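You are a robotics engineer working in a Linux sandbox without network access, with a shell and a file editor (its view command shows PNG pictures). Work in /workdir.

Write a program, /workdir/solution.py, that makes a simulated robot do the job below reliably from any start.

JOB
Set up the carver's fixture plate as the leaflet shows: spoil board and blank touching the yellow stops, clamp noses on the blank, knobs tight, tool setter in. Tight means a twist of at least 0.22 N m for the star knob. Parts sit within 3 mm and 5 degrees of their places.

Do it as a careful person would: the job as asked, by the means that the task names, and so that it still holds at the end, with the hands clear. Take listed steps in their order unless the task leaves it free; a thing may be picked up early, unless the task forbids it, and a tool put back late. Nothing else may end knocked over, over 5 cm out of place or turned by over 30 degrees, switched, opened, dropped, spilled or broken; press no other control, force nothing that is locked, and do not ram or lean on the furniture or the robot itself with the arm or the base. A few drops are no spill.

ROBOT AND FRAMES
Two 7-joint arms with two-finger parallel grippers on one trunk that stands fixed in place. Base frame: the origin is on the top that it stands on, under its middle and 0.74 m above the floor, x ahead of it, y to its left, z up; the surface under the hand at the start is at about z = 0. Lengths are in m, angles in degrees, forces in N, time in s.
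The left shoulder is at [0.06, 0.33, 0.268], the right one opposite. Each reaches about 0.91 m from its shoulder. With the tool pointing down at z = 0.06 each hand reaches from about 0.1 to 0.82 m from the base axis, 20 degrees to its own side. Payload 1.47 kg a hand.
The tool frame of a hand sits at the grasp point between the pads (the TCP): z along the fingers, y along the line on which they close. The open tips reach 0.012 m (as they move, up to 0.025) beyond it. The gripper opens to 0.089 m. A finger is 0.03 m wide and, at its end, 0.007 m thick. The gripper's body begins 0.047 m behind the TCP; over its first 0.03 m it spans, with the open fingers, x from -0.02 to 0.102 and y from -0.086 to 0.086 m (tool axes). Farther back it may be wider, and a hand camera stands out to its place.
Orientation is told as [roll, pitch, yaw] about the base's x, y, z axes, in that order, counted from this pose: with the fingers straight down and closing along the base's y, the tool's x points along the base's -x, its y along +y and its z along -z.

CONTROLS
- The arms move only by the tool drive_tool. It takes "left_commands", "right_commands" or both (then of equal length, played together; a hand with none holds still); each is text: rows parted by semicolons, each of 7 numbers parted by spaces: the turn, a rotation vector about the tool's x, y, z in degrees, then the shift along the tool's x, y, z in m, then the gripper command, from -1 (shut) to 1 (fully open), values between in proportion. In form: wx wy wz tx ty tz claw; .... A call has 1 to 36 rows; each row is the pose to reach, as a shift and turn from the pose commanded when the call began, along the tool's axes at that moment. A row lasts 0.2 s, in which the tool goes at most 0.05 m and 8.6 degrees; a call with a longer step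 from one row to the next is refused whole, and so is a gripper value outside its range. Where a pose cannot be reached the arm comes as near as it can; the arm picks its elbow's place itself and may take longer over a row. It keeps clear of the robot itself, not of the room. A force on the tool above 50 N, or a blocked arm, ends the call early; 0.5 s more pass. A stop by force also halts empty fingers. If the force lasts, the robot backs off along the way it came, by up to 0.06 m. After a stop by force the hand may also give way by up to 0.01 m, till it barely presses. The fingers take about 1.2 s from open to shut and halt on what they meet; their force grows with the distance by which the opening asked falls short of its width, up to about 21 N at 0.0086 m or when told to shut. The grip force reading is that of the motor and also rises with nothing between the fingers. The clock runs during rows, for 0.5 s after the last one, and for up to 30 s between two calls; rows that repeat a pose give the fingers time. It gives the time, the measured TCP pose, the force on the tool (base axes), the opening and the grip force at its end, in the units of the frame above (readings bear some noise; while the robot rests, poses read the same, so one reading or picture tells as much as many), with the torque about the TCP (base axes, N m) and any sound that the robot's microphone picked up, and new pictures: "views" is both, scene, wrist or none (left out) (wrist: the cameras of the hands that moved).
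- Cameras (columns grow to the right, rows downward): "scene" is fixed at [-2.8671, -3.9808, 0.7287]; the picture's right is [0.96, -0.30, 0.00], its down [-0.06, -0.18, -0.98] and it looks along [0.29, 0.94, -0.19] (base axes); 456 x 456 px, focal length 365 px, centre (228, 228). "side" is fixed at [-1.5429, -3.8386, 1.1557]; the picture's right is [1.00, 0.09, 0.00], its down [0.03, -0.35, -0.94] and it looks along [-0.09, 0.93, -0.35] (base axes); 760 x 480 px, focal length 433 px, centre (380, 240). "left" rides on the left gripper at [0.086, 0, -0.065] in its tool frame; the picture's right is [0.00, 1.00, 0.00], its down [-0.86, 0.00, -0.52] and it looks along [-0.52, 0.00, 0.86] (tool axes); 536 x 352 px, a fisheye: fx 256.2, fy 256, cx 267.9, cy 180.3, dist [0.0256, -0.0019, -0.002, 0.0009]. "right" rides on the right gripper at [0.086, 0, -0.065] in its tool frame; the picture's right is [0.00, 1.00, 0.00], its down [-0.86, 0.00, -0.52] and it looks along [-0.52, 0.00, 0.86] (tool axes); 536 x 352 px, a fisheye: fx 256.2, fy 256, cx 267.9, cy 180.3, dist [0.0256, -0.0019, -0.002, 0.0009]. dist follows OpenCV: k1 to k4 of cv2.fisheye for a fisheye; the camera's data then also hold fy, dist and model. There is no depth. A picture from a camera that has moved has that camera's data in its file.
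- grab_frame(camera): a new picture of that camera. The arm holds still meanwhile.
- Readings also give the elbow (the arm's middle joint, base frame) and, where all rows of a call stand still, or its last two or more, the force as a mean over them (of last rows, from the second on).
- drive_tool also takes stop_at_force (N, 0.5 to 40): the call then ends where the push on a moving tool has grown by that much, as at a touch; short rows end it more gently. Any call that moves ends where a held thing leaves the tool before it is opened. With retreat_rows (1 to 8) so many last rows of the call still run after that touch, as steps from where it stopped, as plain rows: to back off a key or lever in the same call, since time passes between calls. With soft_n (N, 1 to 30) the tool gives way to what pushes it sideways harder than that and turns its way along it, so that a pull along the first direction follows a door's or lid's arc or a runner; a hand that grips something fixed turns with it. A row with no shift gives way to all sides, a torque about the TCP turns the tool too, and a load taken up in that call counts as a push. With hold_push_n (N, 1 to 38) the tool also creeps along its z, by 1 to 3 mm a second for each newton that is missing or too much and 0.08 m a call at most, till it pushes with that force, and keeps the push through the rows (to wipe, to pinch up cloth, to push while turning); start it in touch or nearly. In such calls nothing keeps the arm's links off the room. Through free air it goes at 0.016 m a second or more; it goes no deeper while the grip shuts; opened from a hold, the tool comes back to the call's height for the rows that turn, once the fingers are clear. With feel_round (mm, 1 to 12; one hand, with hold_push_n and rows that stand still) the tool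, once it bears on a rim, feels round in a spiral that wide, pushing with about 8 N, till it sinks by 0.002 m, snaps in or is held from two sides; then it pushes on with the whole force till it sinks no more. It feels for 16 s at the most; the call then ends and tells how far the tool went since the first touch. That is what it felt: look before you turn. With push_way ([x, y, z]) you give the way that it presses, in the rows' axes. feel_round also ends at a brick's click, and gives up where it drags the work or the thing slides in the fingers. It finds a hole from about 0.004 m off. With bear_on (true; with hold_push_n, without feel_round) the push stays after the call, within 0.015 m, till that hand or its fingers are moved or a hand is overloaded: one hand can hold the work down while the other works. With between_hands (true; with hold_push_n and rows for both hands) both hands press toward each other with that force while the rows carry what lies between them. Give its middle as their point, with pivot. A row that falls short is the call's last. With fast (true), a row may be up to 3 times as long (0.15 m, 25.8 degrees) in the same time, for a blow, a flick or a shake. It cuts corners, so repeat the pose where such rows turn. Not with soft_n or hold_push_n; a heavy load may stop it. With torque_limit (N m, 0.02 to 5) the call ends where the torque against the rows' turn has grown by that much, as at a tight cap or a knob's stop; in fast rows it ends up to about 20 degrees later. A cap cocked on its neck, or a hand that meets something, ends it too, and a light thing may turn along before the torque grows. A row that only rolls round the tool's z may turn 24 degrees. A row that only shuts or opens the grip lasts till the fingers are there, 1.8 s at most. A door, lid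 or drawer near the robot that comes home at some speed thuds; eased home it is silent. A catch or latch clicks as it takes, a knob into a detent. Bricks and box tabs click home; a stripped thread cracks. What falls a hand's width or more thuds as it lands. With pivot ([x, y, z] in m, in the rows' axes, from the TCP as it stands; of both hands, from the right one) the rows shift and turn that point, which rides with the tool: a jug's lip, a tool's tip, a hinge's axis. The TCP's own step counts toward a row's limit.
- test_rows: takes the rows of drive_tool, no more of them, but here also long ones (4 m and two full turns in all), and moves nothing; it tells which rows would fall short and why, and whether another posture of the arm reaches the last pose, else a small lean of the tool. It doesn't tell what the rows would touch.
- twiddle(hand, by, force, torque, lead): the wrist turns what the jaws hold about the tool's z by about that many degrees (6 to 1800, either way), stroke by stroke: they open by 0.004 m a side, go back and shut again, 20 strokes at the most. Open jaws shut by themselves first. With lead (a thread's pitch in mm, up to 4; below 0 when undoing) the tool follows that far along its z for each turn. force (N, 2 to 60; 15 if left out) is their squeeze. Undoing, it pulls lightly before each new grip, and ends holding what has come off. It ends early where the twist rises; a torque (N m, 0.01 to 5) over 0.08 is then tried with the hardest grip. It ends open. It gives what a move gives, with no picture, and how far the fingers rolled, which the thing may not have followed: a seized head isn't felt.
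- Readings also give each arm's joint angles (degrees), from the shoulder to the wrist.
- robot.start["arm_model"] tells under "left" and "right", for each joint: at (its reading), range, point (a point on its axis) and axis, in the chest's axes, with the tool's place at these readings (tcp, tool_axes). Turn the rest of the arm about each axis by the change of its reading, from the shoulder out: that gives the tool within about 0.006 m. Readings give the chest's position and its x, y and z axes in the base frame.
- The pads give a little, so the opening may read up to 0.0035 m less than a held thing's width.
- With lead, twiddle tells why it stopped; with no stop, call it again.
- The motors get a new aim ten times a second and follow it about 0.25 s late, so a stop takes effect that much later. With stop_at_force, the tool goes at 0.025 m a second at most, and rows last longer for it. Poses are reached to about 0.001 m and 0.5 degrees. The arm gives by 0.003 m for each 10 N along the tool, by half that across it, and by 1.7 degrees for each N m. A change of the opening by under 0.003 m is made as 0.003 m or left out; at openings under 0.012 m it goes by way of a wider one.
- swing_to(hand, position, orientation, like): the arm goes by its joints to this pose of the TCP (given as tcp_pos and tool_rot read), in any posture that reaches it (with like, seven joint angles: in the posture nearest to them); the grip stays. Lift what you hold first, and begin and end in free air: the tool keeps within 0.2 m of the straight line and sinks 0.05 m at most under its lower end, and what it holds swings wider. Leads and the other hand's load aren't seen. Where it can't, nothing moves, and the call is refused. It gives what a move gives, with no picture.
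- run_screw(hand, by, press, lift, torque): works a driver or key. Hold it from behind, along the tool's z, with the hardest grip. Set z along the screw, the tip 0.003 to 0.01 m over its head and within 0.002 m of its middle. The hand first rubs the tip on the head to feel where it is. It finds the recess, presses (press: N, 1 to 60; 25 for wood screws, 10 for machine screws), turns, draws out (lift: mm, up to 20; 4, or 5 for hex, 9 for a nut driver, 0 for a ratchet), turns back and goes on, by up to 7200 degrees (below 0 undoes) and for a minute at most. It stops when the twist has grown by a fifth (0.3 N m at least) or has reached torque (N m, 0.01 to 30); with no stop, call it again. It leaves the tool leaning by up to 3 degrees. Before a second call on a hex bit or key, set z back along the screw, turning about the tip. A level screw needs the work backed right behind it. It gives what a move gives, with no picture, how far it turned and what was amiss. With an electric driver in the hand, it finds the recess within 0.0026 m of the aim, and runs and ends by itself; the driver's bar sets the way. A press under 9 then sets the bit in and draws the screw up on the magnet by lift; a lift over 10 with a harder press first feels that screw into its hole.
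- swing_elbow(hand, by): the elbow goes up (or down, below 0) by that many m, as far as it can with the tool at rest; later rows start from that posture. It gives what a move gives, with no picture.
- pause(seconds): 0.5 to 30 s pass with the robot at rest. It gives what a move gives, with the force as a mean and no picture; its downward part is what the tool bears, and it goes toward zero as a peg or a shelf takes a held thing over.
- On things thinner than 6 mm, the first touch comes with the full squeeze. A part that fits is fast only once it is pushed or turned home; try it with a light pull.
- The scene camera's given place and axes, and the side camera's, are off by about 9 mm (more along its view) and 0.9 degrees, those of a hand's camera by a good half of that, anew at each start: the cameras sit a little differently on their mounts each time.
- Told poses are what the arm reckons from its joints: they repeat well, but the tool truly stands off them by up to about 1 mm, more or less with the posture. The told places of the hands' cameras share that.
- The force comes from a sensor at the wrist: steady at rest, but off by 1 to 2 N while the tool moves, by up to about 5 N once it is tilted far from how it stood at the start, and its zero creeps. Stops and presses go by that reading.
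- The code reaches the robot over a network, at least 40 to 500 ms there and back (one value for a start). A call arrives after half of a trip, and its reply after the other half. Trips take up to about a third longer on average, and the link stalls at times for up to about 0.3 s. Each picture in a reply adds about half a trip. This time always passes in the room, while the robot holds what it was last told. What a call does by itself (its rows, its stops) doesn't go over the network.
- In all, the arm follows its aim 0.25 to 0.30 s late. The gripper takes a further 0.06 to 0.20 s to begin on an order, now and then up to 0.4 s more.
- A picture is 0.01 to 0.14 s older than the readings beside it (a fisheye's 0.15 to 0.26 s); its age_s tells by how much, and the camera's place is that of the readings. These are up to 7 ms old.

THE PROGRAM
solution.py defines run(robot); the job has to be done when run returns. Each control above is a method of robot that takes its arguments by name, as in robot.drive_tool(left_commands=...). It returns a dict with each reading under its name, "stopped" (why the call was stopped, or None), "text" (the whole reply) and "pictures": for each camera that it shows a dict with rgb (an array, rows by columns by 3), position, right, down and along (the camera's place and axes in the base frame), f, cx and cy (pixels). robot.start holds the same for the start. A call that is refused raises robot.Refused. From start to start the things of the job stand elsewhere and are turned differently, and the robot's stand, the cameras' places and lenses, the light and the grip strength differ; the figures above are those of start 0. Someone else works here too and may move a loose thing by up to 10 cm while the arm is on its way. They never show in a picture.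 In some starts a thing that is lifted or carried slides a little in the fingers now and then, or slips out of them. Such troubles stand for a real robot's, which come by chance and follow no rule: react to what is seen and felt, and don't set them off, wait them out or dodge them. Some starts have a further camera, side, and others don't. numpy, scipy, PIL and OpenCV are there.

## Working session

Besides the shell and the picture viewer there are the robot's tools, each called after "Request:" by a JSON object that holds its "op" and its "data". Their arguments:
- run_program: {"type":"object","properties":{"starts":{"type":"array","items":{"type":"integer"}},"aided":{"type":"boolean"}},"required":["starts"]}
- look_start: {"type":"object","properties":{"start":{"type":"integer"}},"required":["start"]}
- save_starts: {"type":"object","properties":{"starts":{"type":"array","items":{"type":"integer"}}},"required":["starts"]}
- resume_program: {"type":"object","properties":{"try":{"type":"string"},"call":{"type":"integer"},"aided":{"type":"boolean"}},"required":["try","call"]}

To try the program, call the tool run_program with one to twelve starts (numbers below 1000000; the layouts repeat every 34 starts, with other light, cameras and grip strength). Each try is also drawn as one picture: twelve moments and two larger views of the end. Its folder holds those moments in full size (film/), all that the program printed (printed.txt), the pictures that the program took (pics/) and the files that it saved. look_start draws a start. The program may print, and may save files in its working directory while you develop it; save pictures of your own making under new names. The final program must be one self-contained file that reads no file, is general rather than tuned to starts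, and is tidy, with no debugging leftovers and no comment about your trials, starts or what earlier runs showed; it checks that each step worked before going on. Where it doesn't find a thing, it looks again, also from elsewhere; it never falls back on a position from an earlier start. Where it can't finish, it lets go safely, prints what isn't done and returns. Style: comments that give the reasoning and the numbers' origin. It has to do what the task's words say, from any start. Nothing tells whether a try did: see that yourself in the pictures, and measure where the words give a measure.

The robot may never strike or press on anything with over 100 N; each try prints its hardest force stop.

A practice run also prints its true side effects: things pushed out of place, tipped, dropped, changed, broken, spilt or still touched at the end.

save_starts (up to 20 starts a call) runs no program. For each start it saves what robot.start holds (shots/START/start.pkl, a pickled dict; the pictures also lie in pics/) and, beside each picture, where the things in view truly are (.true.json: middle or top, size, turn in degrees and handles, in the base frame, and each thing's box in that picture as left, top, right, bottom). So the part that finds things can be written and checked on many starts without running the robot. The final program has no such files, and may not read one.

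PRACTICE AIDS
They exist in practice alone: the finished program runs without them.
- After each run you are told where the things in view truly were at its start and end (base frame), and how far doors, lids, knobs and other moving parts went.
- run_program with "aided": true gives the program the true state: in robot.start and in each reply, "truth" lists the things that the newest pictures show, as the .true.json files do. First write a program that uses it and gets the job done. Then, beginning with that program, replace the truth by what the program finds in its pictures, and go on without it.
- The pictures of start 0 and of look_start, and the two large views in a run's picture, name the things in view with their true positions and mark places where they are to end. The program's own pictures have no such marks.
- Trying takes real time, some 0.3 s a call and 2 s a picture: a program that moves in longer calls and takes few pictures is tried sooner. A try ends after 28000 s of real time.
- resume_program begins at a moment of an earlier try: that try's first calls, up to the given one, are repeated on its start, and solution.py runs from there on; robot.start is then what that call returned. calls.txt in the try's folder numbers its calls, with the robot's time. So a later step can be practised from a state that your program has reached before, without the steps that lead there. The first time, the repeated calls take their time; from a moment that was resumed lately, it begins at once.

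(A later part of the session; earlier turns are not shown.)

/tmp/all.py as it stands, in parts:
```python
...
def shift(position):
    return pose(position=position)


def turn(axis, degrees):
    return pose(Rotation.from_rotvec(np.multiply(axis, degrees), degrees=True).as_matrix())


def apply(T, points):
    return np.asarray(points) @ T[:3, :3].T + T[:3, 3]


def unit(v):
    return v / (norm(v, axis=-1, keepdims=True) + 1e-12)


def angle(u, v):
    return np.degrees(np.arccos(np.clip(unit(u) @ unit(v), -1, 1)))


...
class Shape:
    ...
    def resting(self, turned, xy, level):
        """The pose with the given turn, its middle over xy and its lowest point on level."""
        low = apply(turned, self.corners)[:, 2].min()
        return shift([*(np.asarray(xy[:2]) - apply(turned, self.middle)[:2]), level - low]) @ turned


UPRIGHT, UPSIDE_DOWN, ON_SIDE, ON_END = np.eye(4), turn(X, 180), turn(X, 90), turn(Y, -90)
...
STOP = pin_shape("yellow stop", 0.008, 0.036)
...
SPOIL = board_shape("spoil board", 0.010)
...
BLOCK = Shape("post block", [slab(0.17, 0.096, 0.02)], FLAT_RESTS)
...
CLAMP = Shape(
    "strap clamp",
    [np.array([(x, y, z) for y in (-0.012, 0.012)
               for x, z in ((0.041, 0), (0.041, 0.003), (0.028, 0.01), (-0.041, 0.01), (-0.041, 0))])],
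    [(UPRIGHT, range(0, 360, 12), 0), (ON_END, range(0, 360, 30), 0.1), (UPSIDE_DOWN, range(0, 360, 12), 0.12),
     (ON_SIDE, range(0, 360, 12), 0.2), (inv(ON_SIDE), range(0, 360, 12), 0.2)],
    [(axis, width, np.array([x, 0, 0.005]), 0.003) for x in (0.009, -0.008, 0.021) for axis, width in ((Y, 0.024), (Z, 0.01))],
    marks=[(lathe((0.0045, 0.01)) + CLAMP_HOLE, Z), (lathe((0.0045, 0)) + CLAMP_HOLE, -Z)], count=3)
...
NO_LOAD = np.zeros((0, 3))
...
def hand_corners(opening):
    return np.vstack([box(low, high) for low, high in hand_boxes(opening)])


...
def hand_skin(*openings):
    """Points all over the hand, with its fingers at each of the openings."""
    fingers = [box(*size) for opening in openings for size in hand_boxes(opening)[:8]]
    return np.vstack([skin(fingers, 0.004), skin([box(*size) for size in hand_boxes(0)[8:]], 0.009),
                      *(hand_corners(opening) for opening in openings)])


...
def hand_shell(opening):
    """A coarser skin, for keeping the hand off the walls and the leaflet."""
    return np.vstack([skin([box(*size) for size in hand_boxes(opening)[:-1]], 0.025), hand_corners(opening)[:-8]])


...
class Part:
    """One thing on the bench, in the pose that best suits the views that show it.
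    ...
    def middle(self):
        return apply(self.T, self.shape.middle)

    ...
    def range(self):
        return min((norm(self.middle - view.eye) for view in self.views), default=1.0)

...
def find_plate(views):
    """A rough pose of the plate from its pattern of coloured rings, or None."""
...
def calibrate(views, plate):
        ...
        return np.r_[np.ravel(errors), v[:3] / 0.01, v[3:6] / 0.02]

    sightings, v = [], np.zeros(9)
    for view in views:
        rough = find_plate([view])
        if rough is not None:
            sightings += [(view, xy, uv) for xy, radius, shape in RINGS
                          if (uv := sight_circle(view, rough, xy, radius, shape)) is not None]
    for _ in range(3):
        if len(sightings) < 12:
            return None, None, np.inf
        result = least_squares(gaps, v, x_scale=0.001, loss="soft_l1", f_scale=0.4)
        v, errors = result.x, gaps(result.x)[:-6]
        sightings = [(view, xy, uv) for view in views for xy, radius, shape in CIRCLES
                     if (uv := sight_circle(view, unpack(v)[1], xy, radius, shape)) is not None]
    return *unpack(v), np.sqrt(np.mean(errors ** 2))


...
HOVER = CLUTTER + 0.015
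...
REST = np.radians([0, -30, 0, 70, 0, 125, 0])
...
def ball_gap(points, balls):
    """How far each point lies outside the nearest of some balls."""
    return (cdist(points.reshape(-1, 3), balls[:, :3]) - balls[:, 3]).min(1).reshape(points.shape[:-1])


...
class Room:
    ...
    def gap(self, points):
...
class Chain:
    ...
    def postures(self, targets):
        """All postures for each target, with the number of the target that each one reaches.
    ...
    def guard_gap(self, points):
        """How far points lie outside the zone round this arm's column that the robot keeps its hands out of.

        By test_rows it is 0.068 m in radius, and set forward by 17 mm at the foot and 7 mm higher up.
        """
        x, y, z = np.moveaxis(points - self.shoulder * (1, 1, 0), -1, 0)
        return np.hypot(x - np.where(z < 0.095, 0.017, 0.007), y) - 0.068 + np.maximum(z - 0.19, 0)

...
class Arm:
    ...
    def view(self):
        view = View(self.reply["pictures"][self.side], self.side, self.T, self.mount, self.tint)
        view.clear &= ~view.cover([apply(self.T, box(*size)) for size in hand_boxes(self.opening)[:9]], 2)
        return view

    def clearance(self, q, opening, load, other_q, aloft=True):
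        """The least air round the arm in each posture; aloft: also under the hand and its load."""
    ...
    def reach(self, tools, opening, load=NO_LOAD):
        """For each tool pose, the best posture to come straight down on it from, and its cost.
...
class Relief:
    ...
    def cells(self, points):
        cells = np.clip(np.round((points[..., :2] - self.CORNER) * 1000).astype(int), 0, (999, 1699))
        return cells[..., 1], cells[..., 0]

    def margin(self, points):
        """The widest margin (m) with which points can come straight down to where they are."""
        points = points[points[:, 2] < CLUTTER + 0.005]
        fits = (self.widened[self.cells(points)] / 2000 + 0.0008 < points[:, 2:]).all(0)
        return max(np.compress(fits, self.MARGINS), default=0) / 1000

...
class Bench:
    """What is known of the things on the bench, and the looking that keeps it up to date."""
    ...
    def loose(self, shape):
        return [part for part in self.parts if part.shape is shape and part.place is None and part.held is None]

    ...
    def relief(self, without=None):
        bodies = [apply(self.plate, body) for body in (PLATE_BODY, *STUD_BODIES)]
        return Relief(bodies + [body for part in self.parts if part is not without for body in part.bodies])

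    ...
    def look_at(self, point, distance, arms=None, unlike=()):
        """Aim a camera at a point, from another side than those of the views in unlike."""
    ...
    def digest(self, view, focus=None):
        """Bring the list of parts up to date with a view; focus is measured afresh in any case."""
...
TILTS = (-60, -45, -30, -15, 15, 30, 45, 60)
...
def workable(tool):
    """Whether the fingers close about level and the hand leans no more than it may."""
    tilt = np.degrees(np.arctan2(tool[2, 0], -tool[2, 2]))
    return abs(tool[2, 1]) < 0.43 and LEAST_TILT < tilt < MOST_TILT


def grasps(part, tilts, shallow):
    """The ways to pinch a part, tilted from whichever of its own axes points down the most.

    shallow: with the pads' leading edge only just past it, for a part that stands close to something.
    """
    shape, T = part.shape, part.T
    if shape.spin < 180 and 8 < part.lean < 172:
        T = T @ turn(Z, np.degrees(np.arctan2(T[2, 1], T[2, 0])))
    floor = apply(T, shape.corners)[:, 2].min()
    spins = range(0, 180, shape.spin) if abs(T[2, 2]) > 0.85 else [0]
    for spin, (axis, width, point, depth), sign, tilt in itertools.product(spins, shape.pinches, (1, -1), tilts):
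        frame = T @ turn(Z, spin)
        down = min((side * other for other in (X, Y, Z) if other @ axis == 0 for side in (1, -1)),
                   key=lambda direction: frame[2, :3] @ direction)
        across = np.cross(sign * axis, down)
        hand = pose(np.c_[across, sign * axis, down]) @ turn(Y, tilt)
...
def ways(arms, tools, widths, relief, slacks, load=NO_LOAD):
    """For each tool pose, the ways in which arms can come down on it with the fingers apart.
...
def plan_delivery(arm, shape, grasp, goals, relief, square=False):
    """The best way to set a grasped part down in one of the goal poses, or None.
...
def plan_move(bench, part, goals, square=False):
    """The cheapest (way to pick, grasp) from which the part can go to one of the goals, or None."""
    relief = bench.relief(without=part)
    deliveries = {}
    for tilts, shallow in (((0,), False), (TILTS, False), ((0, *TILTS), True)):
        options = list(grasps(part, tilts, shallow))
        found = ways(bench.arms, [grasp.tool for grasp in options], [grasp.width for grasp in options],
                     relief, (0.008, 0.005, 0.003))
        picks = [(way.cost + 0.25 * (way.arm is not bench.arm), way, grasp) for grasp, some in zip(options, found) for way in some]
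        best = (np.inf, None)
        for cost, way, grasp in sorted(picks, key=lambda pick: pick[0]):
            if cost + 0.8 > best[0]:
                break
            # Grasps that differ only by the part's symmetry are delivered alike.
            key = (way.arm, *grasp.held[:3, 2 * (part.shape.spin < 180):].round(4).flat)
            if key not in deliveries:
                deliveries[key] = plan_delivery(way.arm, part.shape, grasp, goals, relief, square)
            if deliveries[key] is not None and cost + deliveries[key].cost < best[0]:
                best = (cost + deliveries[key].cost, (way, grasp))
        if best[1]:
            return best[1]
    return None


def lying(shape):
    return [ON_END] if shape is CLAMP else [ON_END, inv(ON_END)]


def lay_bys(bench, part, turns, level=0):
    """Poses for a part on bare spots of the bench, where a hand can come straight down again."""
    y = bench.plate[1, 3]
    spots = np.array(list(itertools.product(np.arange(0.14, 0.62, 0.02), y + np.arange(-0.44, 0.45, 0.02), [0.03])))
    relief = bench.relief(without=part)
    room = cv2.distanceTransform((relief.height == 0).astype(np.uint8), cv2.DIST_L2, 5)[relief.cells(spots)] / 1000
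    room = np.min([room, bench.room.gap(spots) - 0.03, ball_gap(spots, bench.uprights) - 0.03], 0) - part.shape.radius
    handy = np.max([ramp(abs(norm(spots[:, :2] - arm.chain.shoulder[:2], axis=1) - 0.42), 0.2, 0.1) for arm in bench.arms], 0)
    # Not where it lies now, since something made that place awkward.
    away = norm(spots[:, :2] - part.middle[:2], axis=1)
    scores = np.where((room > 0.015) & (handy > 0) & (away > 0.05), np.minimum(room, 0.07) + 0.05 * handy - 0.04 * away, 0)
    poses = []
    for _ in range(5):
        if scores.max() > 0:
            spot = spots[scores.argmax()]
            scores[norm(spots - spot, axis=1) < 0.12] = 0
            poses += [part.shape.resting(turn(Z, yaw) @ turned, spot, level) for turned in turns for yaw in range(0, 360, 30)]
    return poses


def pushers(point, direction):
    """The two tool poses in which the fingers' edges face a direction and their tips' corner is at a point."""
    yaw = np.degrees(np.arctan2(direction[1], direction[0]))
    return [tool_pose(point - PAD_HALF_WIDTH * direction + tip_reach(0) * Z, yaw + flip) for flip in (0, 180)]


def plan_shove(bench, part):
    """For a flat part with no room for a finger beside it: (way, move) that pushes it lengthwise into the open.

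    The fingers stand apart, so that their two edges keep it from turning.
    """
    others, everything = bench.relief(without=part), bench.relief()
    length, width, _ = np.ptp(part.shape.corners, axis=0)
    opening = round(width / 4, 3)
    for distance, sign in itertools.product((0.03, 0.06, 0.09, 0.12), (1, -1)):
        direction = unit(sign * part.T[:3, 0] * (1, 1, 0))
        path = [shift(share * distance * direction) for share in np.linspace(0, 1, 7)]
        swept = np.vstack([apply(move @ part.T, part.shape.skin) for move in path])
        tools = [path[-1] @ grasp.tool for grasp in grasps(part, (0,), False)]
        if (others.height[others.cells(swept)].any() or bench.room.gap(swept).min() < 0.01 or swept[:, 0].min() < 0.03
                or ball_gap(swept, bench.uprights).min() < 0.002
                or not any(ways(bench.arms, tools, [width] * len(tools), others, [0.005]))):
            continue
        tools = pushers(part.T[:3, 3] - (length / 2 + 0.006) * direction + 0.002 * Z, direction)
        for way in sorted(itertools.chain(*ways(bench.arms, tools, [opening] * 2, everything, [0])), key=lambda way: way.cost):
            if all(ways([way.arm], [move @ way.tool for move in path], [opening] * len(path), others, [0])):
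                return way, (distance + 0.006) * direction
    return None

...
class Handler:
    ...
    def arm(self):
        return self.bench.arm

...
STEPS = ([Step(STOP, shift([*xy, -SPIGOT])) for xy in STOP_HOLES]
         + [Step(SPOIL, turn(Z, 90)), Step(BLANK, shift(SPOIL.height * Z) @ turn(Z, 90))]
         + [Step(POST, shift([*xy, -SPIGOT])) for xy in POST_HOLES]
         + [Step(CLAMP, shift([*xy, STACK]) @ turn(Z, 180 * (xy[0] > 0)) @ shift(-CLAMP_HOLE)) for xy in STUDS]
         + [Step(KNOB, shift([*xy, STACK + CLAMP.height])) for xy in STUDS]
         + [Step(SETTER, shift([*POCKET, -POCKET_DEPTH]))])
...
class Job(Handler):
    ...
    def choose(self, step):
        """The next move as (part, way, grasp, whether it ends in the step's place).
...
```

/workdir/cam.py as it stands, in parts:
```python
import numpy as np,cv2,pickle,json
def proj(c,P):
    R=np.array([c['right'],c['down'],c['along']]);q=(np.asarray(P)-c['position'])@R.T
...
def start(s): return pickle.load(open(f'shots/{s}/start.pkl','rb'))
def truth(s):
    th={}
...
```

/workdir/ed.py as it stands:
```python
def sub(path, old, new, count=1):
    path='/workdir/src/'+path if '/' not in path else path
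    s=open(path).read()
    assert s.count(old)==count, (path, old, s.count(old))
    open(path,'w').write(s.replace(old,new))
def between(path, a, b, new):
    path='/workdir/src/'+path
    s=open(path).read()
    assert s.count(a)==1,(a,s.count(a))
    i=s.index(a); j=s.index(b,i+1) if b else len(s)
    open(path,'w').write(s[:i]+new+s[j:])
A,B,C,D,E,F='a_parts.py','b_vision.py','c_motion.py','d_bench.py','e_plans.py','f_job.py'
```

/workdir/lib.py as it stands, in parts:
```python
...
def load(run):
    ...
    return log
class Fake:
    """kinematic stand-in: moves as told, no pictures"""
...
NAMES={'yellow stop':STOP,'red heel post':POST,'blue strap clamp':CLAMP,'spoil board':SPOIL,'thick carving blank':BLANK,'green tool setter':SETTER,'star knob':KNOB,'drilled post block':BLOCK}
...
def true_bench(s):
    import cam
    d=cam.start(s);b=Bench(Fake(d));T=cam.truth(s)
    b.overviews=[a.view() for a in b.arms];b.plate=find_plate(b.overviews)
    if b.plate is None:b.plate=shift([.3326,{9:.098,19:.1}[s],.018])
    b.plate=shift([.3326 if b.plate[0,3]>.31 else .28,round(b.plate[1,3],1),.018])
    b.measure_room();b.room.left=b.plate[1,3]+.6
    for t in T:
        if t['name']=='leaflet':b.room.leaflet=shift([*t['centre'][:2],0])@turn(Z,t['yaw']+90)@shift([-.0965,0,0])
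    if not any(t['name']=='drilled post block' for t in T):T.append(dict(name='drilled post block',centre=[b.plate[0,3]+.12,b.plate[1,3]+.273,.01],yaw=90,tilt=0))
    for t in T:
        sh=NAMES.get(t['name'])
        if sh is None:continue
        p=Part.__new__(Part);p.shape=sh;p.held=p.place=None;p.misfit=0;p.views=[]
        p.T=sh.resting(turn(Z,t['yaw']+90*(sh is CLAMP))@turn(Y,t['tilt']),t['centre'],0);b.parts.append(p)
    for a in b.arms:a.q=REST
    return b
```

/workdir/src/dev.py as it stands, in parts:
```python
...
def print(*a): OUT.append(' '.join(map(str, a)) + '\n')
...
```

```bash
cd /workdir && export OMP_NUM_THREADS=1 && cat > t38.py <<'EOF'
from lib import *
for s in map(int,sys.argv[1:]):
    b=true_bench(s);print(s,b.plate[:3,3],round(b.room.left,3),round(b.room.front,3),None if b.room.leaflet is None else b.room.leaflet[:2,3], np.degrees(np.arctan2(b.room.leaflet[1,0],b.room.leaflet[0,0])).round(1))
EOF
python3 t38.py 0 10 12 13 18 24 25 26 27; for r in runs/014_*; do python3 -c "
import pickle,sys
d=pickle.load(open('$r/bench.pkl','rb'));print('$r',d['plate'][:2,3].round(3),round(d['room']['left'],3),round(d['room']['front'],3),d['room']['leaflet'][:2,3].round(3))"; done; python3 -c "
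import cam
for t in cam.truth(10):print(t['name'],t['centre'],t['size'],t['yaw'])" | head -40
```

```text
0 [ 0.3326 -0.1     0.018 ] 0.5 0.743 [ 0.4845 -0.1463] -1.0
10 [ 0.3326 -0.1     0.018 ] 0.5 0.748 [ 0.5266 -0.1434] 2.0
12 [0.28  0.    0.018] 0.6 0.695 [0.4845 0.0433] 1.0
13 [ 0.3326 -0.1     0.018 ] 0.5 0.748 [ 0.5125 -0.1553] -1.0
18 [ 0.28  -0.1    0.018] 0.5 0.69 [ 0.496 -0.082] -0.5
24 [0.3326 0.1    0.018 ] 0.7 0.738 [0.5255 0.068 ] 0.0
25 [0.3326 0.1    0.018 ] 0.7 0.738 [ 0.5325 -0.0263] -1.0
26 [0.3326 0.1    0.018 ] 0.7 0.738 [0.5322 0.0676] 1.5
27 [0.28  0.    0.018] 0.6 0.69 [ 0.4696 -0.0594] 2.0
runs/014_start1 [ 0.333 -0.002] 0.593 0.743 [ 0.533 -0.033]
runs/014_start13 [ 0.334 -0.102] 0.492 0.748 [ 0.517 -0.157]
runs/014_start3 [ 0.334 -0.001] 0.593 0.743 [ 0.523 -0.144]
runs/014_start5 [0.333 0.198] 0.803 0.753 [0.537 0.202]
runs/014_start6 [0.333 0.198] 0.798 0.748 [0.523 0.151]
runs/014_start7 [ 0.333 -0.002] 0.593 0.743 [ 0.523 -0.048]
runs/014_start8 [ 0.333 -0.002] 0.593 0.743 [ 0.517 -0.111]
runs/014_start9 [0.333 0.098] 0.693 0.743 [0.525 0.1  ]
yellow stop [0.584, 0.189, 0.018] [0.016, 0.016, 0.036] -169.0
red heel post [0.545, 0.129, 0.021] [0.022, 0.022, 0.041] -126.0
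blue strap clamp [0.334, -0.345, 0.005] [0.024, 0.082, 0.01] -70.0
yellow stop [0.086, -0.024, 0.018] [0.016, 0.016, 0.036] 5.0
red heel post [0.47, -0.07, 0.021] [0.022, 0.022, 0.041] 36.0
blue strap clamp [0.143, -0.104, 0.005] [0.024, 0.082, 0.01] -120.0
yellow stop [0.536, 0.324, 0.018] [0.016, 0.016, 0.036] -65.0
red heel post [0.143, 0.016, 0.021] [0.022, 0.022, 0.041] -116.0
blue strap clamp [0.574, -0.417, 0.005] [0.024, 0.082, 0.01] 65.0
spoil board [0.163, 0.19, 0.005] [0.18, 0.056, 0.01] 80.0
thick carving blank [0.291, 0.187, 0.009] [0.18, 0.056, 0.018] -87.0
green tool setter [0.175, -0.312, 0.016] [0.032, 0.032, 0.031] 22.0
star knob [0.485, -0.433, 0.012] [0.035, 0.032, 0.023] 88.0
star knob [0.231, -0.416, 0.012] [0.035, 0.032, 0.023] -26.0
star knob [0.33, -0.482, 0.012] [0.035, 0.032, 0.023] 145.0
leaflet [0.623, -0.14, 0.133] [0.42, 0.193, 0.265] -88.0
```

```bash
cd /workdir && export OMP_NUM_THREADS=1 && cat > t39.py <<'EOF'
from lib import *
# why a part cannot be reached: python3 t39.py layout name x y
s=int(sys.argv[1]);want=sys.argv[2];xy=np.array(list(map(float,sys.argv[3:5])))
b=true_bench(s)
p=min((p for p in b.parts if want in p.shape.name),key=lambda p:norm(p.middle[:2]-xy))
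order=[st.shape for st in STEPS]
b.parts=[q for q in b.parts if q is p or q.shape is BLOCK or order.index(q.shape)>order.index(p.shape)]
R=b.relief(p)
for tilts,sh in (((0,),False),(TILTS,False),((0,*TILTS),True)):
  for g in grasps(p,tilts,sh):
    op=round(g.width+.006,4);m=R.margin(apply(g.tool,hand_skin(g.width,op)))
    shell=apply(g.tool,hand_shell(round(op,2)))
    lift=max(HOVER-apply(g.tool,hand_corners(op))[:,2].min(),0)
    rg=min(b.room.gap(shell+h*Z).min() for h in (0,lift/2,lift))
    gg=min(a.chain.guard_gap(shell+h*Z).min() for h in (0,lift/2,lift) for a in b.arms)
    out=[]
    for a in b.arms:
        q,w=a.chain.postures(g.tool[None])
        c=a.clearance(q,op,NO_LOAD,REST,aloft=False).max() if len(q) else -1
        out.append(f"{a.side[0]} n{len(q)} air{c*1000:.0f} cost{a.reach([g.tool],op)[1][0]:.1f}")
    print(sh,'tilt',round(np.degrees(np.arctan2(g.tool[2,0],-g.tool[2,2]))),'z',g.tool[:3,2].round(2),'x',g.tool[:2,0].round(2),'margin',m,f'room {rg*1000:.0f} guard {gg*1000:.0f}',*out)
EOF
python3 t39.py 10 clamp .574 -.417 | head -42
```

```text
False tilt 0 z [ 0.  0. -1.] x [ 0.91 -0.42] margin 0.012 room -4 guard 377 l n0 air-1000 costinf r n21 air6 costinf
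False tilt 0 z [ 0.  0. -1.] x [-0.91  0.42] margin 0.012 room -4 guard 318 l n0 air-1000 costinf r n8 air6 costinf
False tilt 0 z [ 0.  0. -1.] x [ 0.91 -0.42] margin 0.012 room 4 guard 394 l n0 air-1000 costinf r n21 air14 costinf
False tilt 0 z [ 0.  0. -1.] x [-0.91  0.42] margin 0.012 room 4 guard 334 l n0 air-1000 costinf r n8 air14 costinf
False tilt 0 z [ 0.  0. -1.] x [ 0.91 -0.42] margin 0.012 room -1 guard 366 l n0 air-1000 costinf r n22 air9 costinf
False tilt 0 z [ 0.  0. -1.] x [-0.91  0.42] margin 0.012 room -1 guard 306 l n0 air-1000 costinf r n8 air9 costinf
False tilt -30 z [-0.45  0.21 -0.87] x [ 0.78 -0.37] margin 0.012 room 5 guard 397 l n0 air-1000 costinf r n17 air15 costinf
False tilt -15 z [-0.23  0.11 -0.97] x [ 0.88 -0.41] margin 0.012 room -1 guard 396 l n0 air-1000 costinf r n22 air9 costinf
False tilt 15 z [ 0.23 -0.11 -0.97] x [ 0.88 -0.41] margin 0.012 room -6 guard 351 l n0 air-1000 costinf r n26 air4 costinf
False tilt 30 z [ 0.45 -0.21 -0.87] x [ 0.78 -0.37] margin 0.012 room -2 guard 311 l n0 air-1000 costinf r n18 air8 costinf
False tilt 45 z [ 0.64 -0.3  -0.71] x [ 0.64 -0.3 ] margin 0.012 room -5 guard 277 l n0 air-1000 costinf r n46 air5 costinf
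False tilt 60 z [ 0.78 -0.37 -0.5 ] x [ 0.45 -0.21] margin 0.012 room 1 guard 243 l n0 air-1000 costinf r n29 air12 costinf
False tilt -30 z [ 0.45 -0.21 -0.87] x [-0.78  0.37] margin 0.012 room -2 guard 284 l n0 air-1000 costinf r n18 air8 costinf
False tilt -15 z [ 0.23 -0.11 -0.97] x [-0.88  0.41] margin 0.012 room -6 guard 306 l n0 air-1000 costinf r n10 air4 costinf
False tilt 15 z [-0.23  0.11 -0.97] x [-0.88  0.41] margin 0.012 room -1 guard 344 l n0 air-1000 costinf r n8 air9 costinf
False tilt 30 z [-0.45  0.21 -0.87] x [-0.78  0.37] margin 0.012 room 5 guard 372 l n0 air-1000 costinf r n6 air15 costinf
False tilt 45 z [-0.64  0.3  -0.71] x [-0.64  0.3 ] margin 0.012 room 12 guard 401 l n0 air-1000 costinf r n2 air-36 costinf
False tilt 60 z [-0.78  0.37 -0.5 ] x [-0.45  0.21] margin 0.012 room -2 guard 405 l n0 air-1000 costinf r n0 air-1000 costinf
False tilt -30 z [-0.45  0.21 -0.87] x [ 0.78 -0.37] margin 0.012 room 13 guard 414 l n0 air-1000 costinf r n18 air-0 costinf
False tilt -15 z [-0.23  0.11 -0.97] x [ 0.88 -0.41] margin 0.012 room 7 guard 412 l n0 air-1000 costinf r n22 air17 cost0.7
False tilt 15 z [ 0.23 -0.11 -0.97] x [ 0.88 -0.41] margin 0.012 room -1 guard 367 l n0 air-1000 costinf r n28 air9 costinf
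False tilt 30 z [ 0.45 -0.21 -0.87] x [ 0.78 -0.37] margin 0.012 room -4 guard 328 l n0 air-1000 costinf r n14 air6 costinf
False tilt 45 z [ 0.64 -0.3  -0.71] x [ 0.64 -0.3 ] margin 0.012 room -8 guard 293 l n0 air-1000 costinf r n45 air2 costinf
False tilt 60 z [ 0.78 -0.37 -0.5 ] x [ 0.45 -0.21] margin 0.012 room -11 guard 259 l n0 air-1000 costinf r n29 air-1 costinf
False tilt -30 z [ 0.45 -0.21 -0.87] x [-0.78  0.37] margin 0.012 room -3 guard 300 l n0 air-1000 costinf r n14 air7 costinf
False tilt -15 z [ 0.23 -0.11 -0.97] x [-0.88  0.41] margin 0.012 room 2 guard 322 l n0 air-1000 costinf r n11 air11 costinf
False tilt 15 z [-0.23  0.11 -0.97] x [-0.88  0.41] margin 0.012 room 7 guard 360 l n0 air-1000 costinf r n6 air17 cost1.5
False tilt 30 z [-0.45  0.21 -0.87] x [-0.78  0.37] margin 0.012 room 13 guard 389 l n0 air-1000 costinf r n4 air-0 costinf
False tilt 45 z [-0.64  0.3  -0.71] x [-0.64  0.3 ] margin 0.012 room 6 guard 417 l n0 air-1000 costinf r n0 air-1000 costinf
False tilt 60 z [-0.78  0.37 -0.5 ] x [-0.45  0.21] margin 0.012 room -17 guard 422 l n0 air-1000 costinf r n0 air-1000 costinf
False tilt -30 z [-0.45  0.21 -0.87] x [ 0.78 -0.37] margin 0.012 room -0 guard 386 l n0 air-1000 costinf r n17 air9 costinf
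False tilt -15 z [-0.23  0.11 -0.97] x [ 0.88 -0.41] margin 0.012 room -3 guard 384 l n0 air-1000 costinf r n22 air7 costinf
False tilt 15 z [ 0.23 -0.11 -0.97] x [ 0.88 -0.41] margin 0.012 room -1 guard 339 l n0 air-1000 costinf r n30 air9 costinf
False tilt 30 z [ 0.45 -0.21 -0.87] x [ 0.78 -0.37] margin 0.012 room -4 guard 300 l n0 air-1000 costinf r n19 air6 costinf
False tilt 45 z [ 0.64 -0.3  -0.71] x [ 0.64 -0.3 ] margin 0.012 room 5 guard 265 l n0 air-1000 costinf r n46 air15 costinf
False tilt 60 z [ 0.78 -0.37 -0.5 ] x [ 0.45 -0.21] margin 0.005 room 5 guard 231 l n0 air-1000 costinf r n30 air15 costinf
False tilt -30 z [ 0.45 -0.21 -0.87] x [-0.78  0.37] margin 0.012 room -4 guard 272 l n0 air-1000 costinf r n18 air6 costinf
False tilt -15 z [ 0.23 -0.11 -0.97] x [-0.88  0.41] margin 0.012 room -1 guard 294 l n0 air-1000 costinf r n17 air9 costinf
False tilt 15 z [-0.23  0.11 -0.97] x [-0.88  0.41] margin 0.012 room -3 guard 332 l n0 air-1000 costinf r n8 air7 costinf
False tilt 30 z [-0.45  0.21 -0.87] x [-0.78  0.37] margin 0.012 room -0 guard 361 l n0 air-1000 costinf r n6 air9 costinf
False tilt 45 z [-0.64  0.3  -0.71] x [-0.64  0.3 ] margin 0.012 room 6 guard 389 l n0 air-1000 costinf r n4 air-25 costinf
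False tilt 60 z [-0.78  0.37 -0.5 ] x [-0.45  0.21] margin 0.012 room 9 guard 394 l n0 air-1000 costinf r n0 air-1000 costinfException ignored on flushing sys.stdout:
BrokenPipeError: [Errno 32] Broken pipe
```

```bash
cd /workdir && export OMP_NUM_THREADS=1 && (python3 t37.py 12 knob | tail -8; python3 t37.py 13 clamp | tail -8;  python3 t37.py 18 setter | tail -6 ) > /tmp/a.txt 2>&1 & (export OMP_NUM_THREADS=1; cd /workdir; python3 t37.py 24 spoil;python3 t37.py 27 spoil; python3 t37.py 25 post) > /tmp/b.txt 2>&1; wait; cat /tmp/a.txt /tmp/b.txt
```

```text
post block [0.4   0.273 0.01 ] 0 90 axis [0. 0. 1.]
star knob [ 0.221  -0.311   0.0115] 0 left tilt 0 width 0.032 True
star knob [ 0.095  -0.202   0.0115] 0 right tilt 30 width 0.032 False
star knob [ 0.38   -0.3     0.0115] 0 right tilt 0 width 0.032 True
!! star knob [ 0.225  -0.16    0.0115] no hand can get at it
  grasps 6 roomy 0 ways 0 deliv 0
  grasps 36 roomy 1 ways 0 deliv 0
  grasps 48 roomy 0 ways 0 deliv 0
star knob [ 0.509  -0.46    0.0115] 0 -130 axis [0. 0. 1.]
post block [0.4526 0.173  0.01  ] 0 90 axis [0. 0. 1.]
strap clamp [ 0.166 -0.091  0.005] 0 left tilt 0 width 0.024 True
strap clamp [ 0.32  -0.386  0.005] 0 right tilt 0 width 0.024 True
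!! strap clamp [ 0.162 -0.248  0.005] no hand can get at it
  grasps 6 roomy 6 ways 0 deliv 0
  grasps 36 roomy 36 ways 0 deliv 0
  grasps 48 roomy 48 ways 0 deliv 0
star knob [ 0.407  -0.317   0.0115] 0 144 axis [0. 0. 1.]
post block [0.441 0.25  0.01 ] 0 -99 axis [0. 0. 1.]
!! tool setter [ 0.195  -0.251   0.0155] no hand can get at it
  grasps 24 roomy 0 ways 0 deliv 0
  grasps 144 roomy 0 ways 0 deliv 0
  grasps 192 roomy 0 ways 0 deliv 0
plate [0.3326 0.1    0.018 ]
yellow stop [0.551 0.327 0.018] 0 32 axis [0. 0. 1.]
red heel post [0.369  0.277  0.0205] 0 113 axis [0. 0. 1.]
strap clamp [ 0.296 -0.172  0.005] 0 -93 axis [0. 0. 1.]
yellow stop [0.48  0.157 0.018] 0 17 axis [0. 0. 1.]
red heel post [0.445  0.529  0.0205] 0 87 axis [0. 0. 1.]
strap clamp [ 0.479 -0.043  0.005] 0 -116 axis [0. 0. 1.]
yellow stop [0.261 0.334 0.018] 0 91 axis [0. 0. 1.]
red heel post [0.479 0.22  0.011] 90 88 axis [0.03 1.   0.  ]
strap clamp [ 0.321 -0.376  0.005] 0 -155 axis [0. 0. 1.]
spoil board [0.176 0.35  0.005] 0 -83 axis [0. 0. 1.]
blank [0.338 0.4   0.009] 0 -99 axis [0. 0. 1.]
tool setter [ 0.343  -0.254   0.0155] 0 19 axis [0. 0. 1.]
star knob [ 0.458  -0.166   0.0115] 0 -88 axis [0. 0. 1.]
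star knob [ 0.561  -0.208   0.0115] 0 -145 axis [0. 0. 1.]
star knob [ 0.283  -0.288   0.0115] 0 -153 axis [0. 0. 1.]
post block [0.4526 0.373  0.01  ] 0 90 axis [0. 0. 1.]
!! spoil board [0.176 0.35  0.005] no hand can get at it
  grasps 6 roomy 6 ways 0 deliv 0
  grasps 36 roomy 36 ways 0 deliv 0
  grasps 48 roomy 48 ways 0 deliv 0
plate [0.28  0.    0.018]
yellow stop [0.343 0.163 0.008] 90 -4 axis [ 1.   -0.07  0.  ]
red heel post [0.43   0.103  0.0205] 0 -66 axis [0. 0. 1.]
strap clamp [ 0.311 -0.254  0.005] 0 -107 axis [0. 0. 1.]
yellow stop [0.586 0.298 0.018] 0 131 axis [0. 0. 1.]
red heel post [0.201  0.201  0.0205] 0 -61 axis [0. 0. 1.]
strap clamp [ 0.444 -0.395  0.005] 0 170 axis [0. 0. 1.]
yellow stop [0.206 0.261 0.018] 0 170 axis [0. 0. 1.]
red heel post [0.529  0.342  0.0205] 0 -45 axis [0. 0. 1.]
strap clamp [ 0.227 -0.229  0.005] 0 135 axis [0. 0. 1.]
spoil board [0.067 0.197 0.005] 0 2 axis [0. 0. 1.]
blank [0.29  0.299 0.009] 0 -90 axis [0. 0. 1.]
tool setter [ 0.373  -0.341   0.0155] 0 3 axis [0. 0. 1.]
star knob [ 0.232  -0.499   0.0115] 0 -51 axis [0. 0. 1.]
star knob [ 0.211  -0.357   0.0115] 0 -38 axis [0. 0. 1.]
star knob [ 0.287  -0.402   0.0115] 0 -108 axis [0. 0. 1.]
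post block [0.4   0.273 0.01 ] 0 90 axis [0. 0. 1.]
red heel post [0.201  0.201  0.0205] 0 right tilt 0 width 0.022 False
!! spoil board [0.067 0.197 0.005] no hand can get at it
  grasps 6 roomy 6 ways 0 deliv 0
  grasps 36 roomy 36 ways 1 deliv 0
  grasps 48 roomy 48 ways 1 deliv 0
plate [0.3326 0.1    0.018 ]
yellow stop [0.16  0.14  0.018] 0 -5 axis [0. 0. 1.]
red heel post [0.546  0.28   0.0205] 0 22 axis [0. 0. 1.]
strap clamp [ 0.139 -0.127  0.005] 0 -165 axis [0. 0. 1.]
yellow stop [0.194 0.297 0.018] 0 82 axis [0. 0. 1.]
red heel post [0.431 0.217 0.011] 90 -4 axis [ 1.   -0.07  0.  ]
strap clamp [0.179 0.052 0.005] 0 -111 axis [0. 0. 1.]
yellow stop [0.502 0.196 0.018] 0 60 axis [0. 0. 1.]
red heel post [ 0.496  -0.014   0.0205] 0 32 axis [0. 0. 1.]
strap clamp [ 0.333 -0.284  0.005] 0 -142 axis [0. 0. 1.]
spoil board [0.264 0.339 0.005] 0 -94 axis [0. 0. 1.]
blank [0.351 0.429 0.009] 0 95 axis [0. 0. 1.]
tool setter [ 0.264  -0.178   0.0155] 0 -107 axis [0. 0. 1.]
star knob [ 0.454  -0.15    0.0115] 0 109 axis [0. 0. 1.]
star knob [ 0.423  -0.252   0.0115] 0 76 axis [0. 0. 1.]
star knob [ 0.253  -0.413   0.0115] 0 65 axis [0. 0. 1.]
post block [0.4526 0.373  0.01  ] 0 90 axis [0. 0. 1.]
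red heel post [0.546  0.28   0.0205] 0 left tilt 0 width 0.022 True
red heel post [ 0.496  -0.014   0.0205] 0 left tilt 0 width 0.022 True
!! red heel post [0.431 0.217 0.011] no hand can get at it
  grasps 4 roomy 0 ways 0 deliv 0
  grasps 24 roomy 0 ways 0 deliv 0
  grasps 32 roomy 0 ways 0 deliv 0
```

```bash
cd /workdir && export OMP_NUM_THREADS=1 && cat > t40.py <<'EOF'
from lib import *
import cam
for s in range(34):
    b=Bench(Fake(cam.start(s)));P=find_plate([a.view() for a in b.arms])
    print(s,None if P is None else (P[:2,3].round(3),np.degrees(np.arctan2(P[1,0],P[0,0])).round(1)), sorted({t['name'] for t in cam.truth(s)}-set(NAMES)-{'leaflet'}))
EOF
python3 t40.py; ls shots/25/pics
```

```text
0 (array([ 0.33 , -0.105]), np.float64(-0.4)) []
1 (array([ 0.336, -0.   ]), np.float64(-0.7)) []
2 (array([0.328, 0.195]), np.float64(0.7)) []
3 (array([ 0.335, -0.01 ]), np.float64(-0.1)) []
4 (array([ 0.328, -0.103]), np.float64(-0.3)) []
5 (array([0.335, 0.193]), np.float64(0.3)) []
6 (array([0.332, 0.193]), np.float64(-0.0)) []
7 (array([ 0.335, -0.005]), np.float64(0.4)) []
8 (array([0.332, 0.001]), np.float64(0.0)) []
9 None []
10 (array([ 0.334, -0.097]), np.float64(-3.2)) []
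11 (array([0.289, 0.146]), np.float64(-0.2)) []
12 (array([0.284, 0.045]), np.float64(0.0)) []
13 (array([ 0.333, -0.104]), np.float64(0.2)) []
14 (array([ 0.336, -0.007]), np.float64(-0.3)) []
15 (array([0.337, 0.2  ]), np.float64(-1.5)) []
16 (array([ 0.33 , -0.098]), np.float64(0.6)) []
17 (array([ 0.33 , -0.106]), np.float64(-0.0)) []
18 (array([ 0.288, -0.052]), np.float64(0.1)) []
19 None []
20 (array([ 0.332, -0.104]), np.float64(0.2)) []
21 (array([ 0.335, -0.102]), np.float64(0.2)) []
22 (array([ 0.338, -0.106]), np.float64(-0.1)) []
23 (array([0.334, 0.006]), np.float64(-0.1)) []
24 (array([0.324, 0.098]), np.float64(2.1)) []
25 (array([0.331, 0.056]), np.float64(0.2)) []
26 (array([0.334, 0.101]), np.float64(-0.4)) []
27 (array([0.281, 0.003]), np.float64(-0.3)) []
28 (array([ 0.34, -0.11]), np.float64(-0.7)) []
29 (array([ 0.329, -0.1  ]), np.float64(-0.2)) []
30 (array([ 0.331, -0.005]), np.float64(0.5)) []
31 (array([0.335, 0.194]), np.float64(0.0)) []
32 (array([0.333, 0.2  ]), np.float64(0.1)) []
33 (array([0.331, 0.1  ]), np.float64(-0.6)) []
000_left.json
000_left.png
000_left.true.json
000_right.json
000_right.png
000_right.true.json
000_scene.json
000_scene.png
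000_scene.true.json
000_side.json
000_side.png
000_side.true.json
```

```bash
cd /workdir && export OMP_NUM_THREADS=1 && python3 - <<'EOF'
from ed import *
sub('/workdir/lib.py',"round(b.plate[1,3],1),.018])","round(b.plate[1,3]*20)/20,.018])")
sub('/workdir/lib.py',"p.misfit=0;p.views=[]","p.misfit=0;p.views=[];p.handled=False")
sub(E,'''def grasps(part, tilts, shallow):
    """The ways to pinch a part, tilted from whichever of its own axes points down the most.

    shallow: with the pads' leading edge only just past it, for a part that stands close to something.
    """
    shape, T = part.shape, part.T
    if shape.spin < 180 and 8 < part.lean < 172:
''','''def grasps(shape, T, tilts, shallow=False):
    """The ways to pinch a part in a pose, tilted from whichever of its own axes points down the most.

    shallow: with the pads' leading edge only just past it, for a part that stands close to something.
    """
    if shape.spin < 180 and abs(T[2, 2]) < 0.99:
''')
sub(E,"options = list(grasps(part, tilts, shallow))","options = list(grasps(part.shape, part.T, tilts, shallow))")
sub(E,"for grasp in grasps(part, (0,), False)]","for grasp in grasps(part.shape, part.T, (0,))]")
sub(E,'''        picks = [(way.cost + 0.25 * (way.arm is not bench.arm), way, grasp) for grasp, some in zip(options, found) for way in some]
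''','''        picks = [(way.cost + 0.25 * (way.arm is not bench.arm) + 8 * abs(inv(grasp.held)[0, 3]) * (part.shape is CLAMP), way, grasp)
                 for grasp, some in zip(options, found) for way in some]
''')
sub(E,'''    """Poses for a part on bare spots of the bench, where a hand can come straight down again."""''',
'''    """Poses for a part on bare spots of the bench; one that lies is turned so that a hand can stand it up."""''')
sub(E,'''            poses += [part.shape.resting(turn(Z, yaw) @ turned, spot, level) for turned in turns for yaw in range(0, 360, 30)]
    return poses
''','''            poses += [part.shape.resting(turn(Z, yaw) @ turned, spot, level) for turned in turns for yaw in range(0, 360, 30)]
    onward = [(n, grasp) for n, T in enumerate(poses) if abs(T[2, 2]) < 0.3
              for grasp in grasps(part.shape, T, (-30, 60)) if workable(inv(grasp.held))]
    found = ways(bench.arms, [grasp.tool for _, grasp in onward], [grasp.width for _, grasp in onward], relief, [0.008])
    return [poses[n] for n in sorted({n for (n, _), some in zip(onward, found) if some})] or poses
''')
sub(A,"for x in (0.009, -0.008, 0.021) for axis","for x in (0.009, -0.008, 0.021, -0.026) for axis")
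sub(D,'''        for _ in range(3):
            taken.append(self.look_at(part.middle, 0.2, unlike=taken))
            self.digest(taken[-1], part)
''','''        for _ in range(3):
            taken.append(self.look_at(part.middle, 0.2, unlike=taken))
            self.digest(taken[-1], part)
''')
EOF
cat > t10.py <<'EOF'
from lib import *
Part.certain=True
def dev(*a):pass
import lib;lib.dev=dev
for s in map(int,sys.argv[1:]):
    b=true_bench(s);j=Job.__new__(Job);j.bench=b;j.part=None;b.inspect=lambda p:None;out=[];t0=time.time();j.push=lambda *a:None
    for step in STEPS:
        shape,place=step
        if not b.loose(shape):continue
        for k in range(5):
            try:p,way,g,direct=j.choose(step)
            except Trouble as e:
                p=j.part
                if 'pushed' in str(e):out.append(f'SHOVE{p.middle[:2].round(2)}');continue
                out.append(f'!!{shape.name}{p.middle[:2].round(2)}l{p.lean:.0f}');direct=True;break
            b.arm=way.arm;tilt=angle(way.tool[:3,2],-Z)
            out.append(f"{p.shape.name.split()[-1][:3]}{way.arm.side[0].upper()}{'' if tilt<2 else round(tilt)}{'' if direct else '>'}{'' if way.cost<2 else f'({way.cost:.1f})'}")
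            if direct:break
            R=b.relief(p);w=plan_delivery(way.arm,p.shape,g,lay_bys(b,p,[UPRIGHT]),R) or plan_delivery(way.arm,p.shape,g,lay_bys(b,p,lying(p.shape)),R)
            p.T=w.tool@g.held
        p.place=place;p.T=b.plate@place
    print(s,' '.join(out),f'{time.time()-t0:.0f}s',flush=True)
EOF
sed -i 's/grasps(p,tilts,sh)/grasps(p.shape,p.T,tilts,sh)/' t37.py t39.py
(timeout 560 python3 t10.py 0 10 12 13 18 24 25 > /tmp/a.txt 2>&1 &  timeout 560 python3 t10.py 26 27 31 32 33 2 11 > /tmp/b.txt 2>&1; wait); cat /tmp/a.txt /tmp/b.txt
```

```text
0 stoL stoL15 stoL> stoL30> stoL boaR15 blaL posL posL posR30> posR claR claR claR30 knoR knoR knoR30> knoR setR15 10s
10 stoL stoL stoL30> stoL boaR15 blaR posR posR posL claR claR claR knoR knoR knoR15> knoR setR30 11s
12 stoL stoL stoL boaL15 blaL posR posR posL30> posL30> posL claL15 claL claL knoL knoL knoR30> knoR setR 8s
13 stoL stoR stoL boaL30(2.1) blaL posL15 posL posL claL claR45(2.1) claR knoR knoR knoR setR 3s
18 stoR stoR15 stoR15 boaR blaL posL posL posL30> posL claR30 claR claR knoR knoR knoR30> knoR setL 7s
24 stoL stoR stoR !!spoil board[0.18 0.35]l0 blaL posL posL posL30> posL claR claR claR knoR knoR knoL setL 4s
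25 stoR stoR15 stoR boaR blaL posL posL posL> posL30> posL claL claL claL knoL knoL knoR setR 6s
26 stoR stoL stoL30> stoL posL19> boaL blaL posL posL15 posL30> posL30> posL claR claR claR knoL knoR knoR setR 13s
27 stoL stoR stoR30>(2.7) stoL60> stoL posR> !!spoil board[0.07 0.2 ]l0 blaR posR posR posL claL claR claL knoR knoL knoR setR 8s
31 stoL30 stoL stoL boaL15 blaL posL posL15 posL> posL60> posL claL30 claR15 claR knoR knoR knoR setR 7s
32 stoL stoL stoL boaL15 blaL posL posL15> posL30> posL15 posL30> posL30> posL claL claL claL knoL knoL knoL30> knoL setL 13s
33 stoL stoL stoL> stoL30> stoL boaL15 blaL posL posL posR claR claR claR knoL knoL knoL setL 5s
2 stoL stoL blaL>(2.5) stoL> stoL30> stoL boaL15 blaL posL posR15 posR claR claR claR knoR knoR knoR15> knoR setR15 10s
11 stoL30 stoL stoL30 boaL30(2.3) blaL posL posL15 posL claL claR claR knoR knoR knoR15> knoR setR 6s
```

```bash
cd /workdir && export OMP_NUM_THREADS=1 && cat > t41.py <<'EOF'
from lib import *
s=int(sys.argv[1]);b=true_bench(s);part=b.loose(SPOIL)[0]
b.parts=[q for q in b.parts if q.shape is not STOP]
bench=b
others, everything = bench.relief(without=part), bench.relief()
length, width, _ = np.ptp(part.shape.corners, axis=0)
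opening = round(width / 4, 3)
for distance, sign in itertools.product((0.03, 0.06, 0.09, 0.12,.15), (1, -1)):
        direction = unit(sign * part.T[:3, 0] * (1, 1, 0))
        path = [shift(share * distance * direction) for share in np.linspace(0, 1, 7)]
        swept = np.vstack([apply(move @ part.T, part.shape.skin) for move in path])
        tools = [path[-1] @ grasp.tool for grasp in grasps(part.shape, part.T, (0,))]
        print(distance,direction.round(2),'hit',others.height[others.cells(swept)].any(),'room',bench.room.gap(swept).min().round(3),'x',swept[:,0].min().round(3),'up',ball_gap(swept, bench.uprights).min().round(3),'regrasp',any(ways(bench.arms, tools, [width] * len(tools), others, [0.005])),end=' ')
        tools = pushers(part.T[:3, 3] - (length / 2 + 0.006) * direction + 0.002 * Z, direction)
        W=list(itertools.chain(*ways(bench.arms, tools, [opening] * 2, everything, [0])))
        print('push',len(W),[[bool(x) for x in ways([way.arm], [move @ way.tool for move in path], [opening] * len(path), others, [0])] for way in W][:2],[round(min(a.chain.guard_gap(apply(t,hand_shell(.01))).min() for a in b.arms),3) for t in tools])
EOF
python3 t41.py 24; python3 t41.py 27
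```

```text
0.03 [ 0.12 -0.99  0.  ] hit False room 0.257 x 0.137 up 0.022 regrasp False push 0 [] [np.float64(0.032), np.float64(0.017)]
0.03 [-0.12  0.99 -0.  ] hit False room 0.227 x 0.134 up 0.022 regrasp False push 0 [] [np.float64(0.022), np.float64(0.016)]
0.06 [ 0.12 -0.99  0.  ] hit False room 0.257 x 0.137 up 0.022 regrasp False push 0 [] [np.float64(0.032), np.float64(0.017)]
0.06 [-0.12  0.99 -0.  ] hit False room 0.198 x 0.13 up 0.022 regrasp False push 0 [] [np.float64(0.022), np.float64(0.016)]
0.09 [ 0.12 -0.99  0.  ] hit True room 0.257 x 0.137 up 0.022 regrasp False push 0 [] [np.float64(0.032), np.float64(0.017)]
0.09 [-0.12  0.99 -0.  ] hit False room 0.168 x 0.126 up 0.022 regrasp False push 0 [] [np.float64(0.022), np.float64(0.016)]
0.12 [ 0.12 -0.99  0.  ] hit True room 0.257 x 0.137 up 0.022 regrasp False push 0 [] [np.float64(0.032), np.float64(0.017)]
0.12 [-0.12  0.99 -0.  ] hit False room 0.138 x 0.123 up 0.022 regrasp False push 0 [] [np.float64(0.022), np.float64(0.016)]
0.15 [ 0.12 -0.99  0.  ] hit True room 0.255 x 0.137 up 0.022 regrasp False push 0 [] [np.float64(0.032), np.float64(0.017)]
0.15 [-0.12  0.99 -0.  ] hit False room 0.108 x 0.119 up 0.022 regrasp True push 0 [] [np.float64(0.022), np.float64(0.016)]
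0.03 [1.   0.03 0.  ] hit False room 0.238 x -0.024 up 0.037 regrasp False push 0 [] [np.float64(0.045), np.float64(0.043)]
0.03 [-1.   -0.03 -0.  ] hit False room 0.264 x -0.054 up 0.037 regrasp False push 0 [] [np.float64(0.038), np.float64(0.033)]
0.06 [1.   0.03 0.  ] hit True room 0.212 x -0.024 up 0.037 regrasp False push 0 [] [np.float64(0.045), np.float64(0.043)]
0.06 [-1.   -0.03 -0.  ] hit False room 0.264 x -0.084 up 0.037 regrasp False push 0 [] [np.float64(0.038), np.float64(0.033)]
0.09 [1.   0.03 0.  ] hit True room 0.186 x -0.024 up 0.037 regrasp False push 0 [] [np.float64(0.045), np.float64(0.043)]
0.09 [-1.   -0.03 -0.  ] hit False room 0.264 x -0.114 up 0.037 regrasp False push 0 [] [np.float64(0.038), np.float64(0.033)]
0.12 [1.   0.03 0.  ] hit True room 0.16 x -0.024 up 0.037 regrasp True push 0 [] [np.float64(0.045), np.float64(0.043)]
0.12 [-1.   -0.03 -0.  ] hit False room 0.264 x -0.144 up 0.037 regrasp False push 0 [] [np.float64(0.038), np.float64(0.033)]
0.15 [1.   0.03 0.  ] hit True room 0.133 x -0.024 up 0.037 regrasp True push 0 [] [np.float64(0.045), np.float64(0.043)]
0.15 [-1.   -0.03 -0.  ] hit False room 0.264 x -0.174 up 0.037 regrasp False push 0 [] [np.float64(0.038), np.float64(0.033)]
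```

```bash
cd /workdir && python3 - <<'EOF'
import cv2,numpy as np
ims=[cv2.imread(f'shots/{s}/pics/000_left.png')[::-1,::-1] for s in (24,27)]
cv2.imwrite('v/p.png',cv2.resize(np.hstack(ims),None,fx=1.5,fy=1.5,interpolation=cv2.INTER_CUBIC))
EOF
```

```text
(no output)
```

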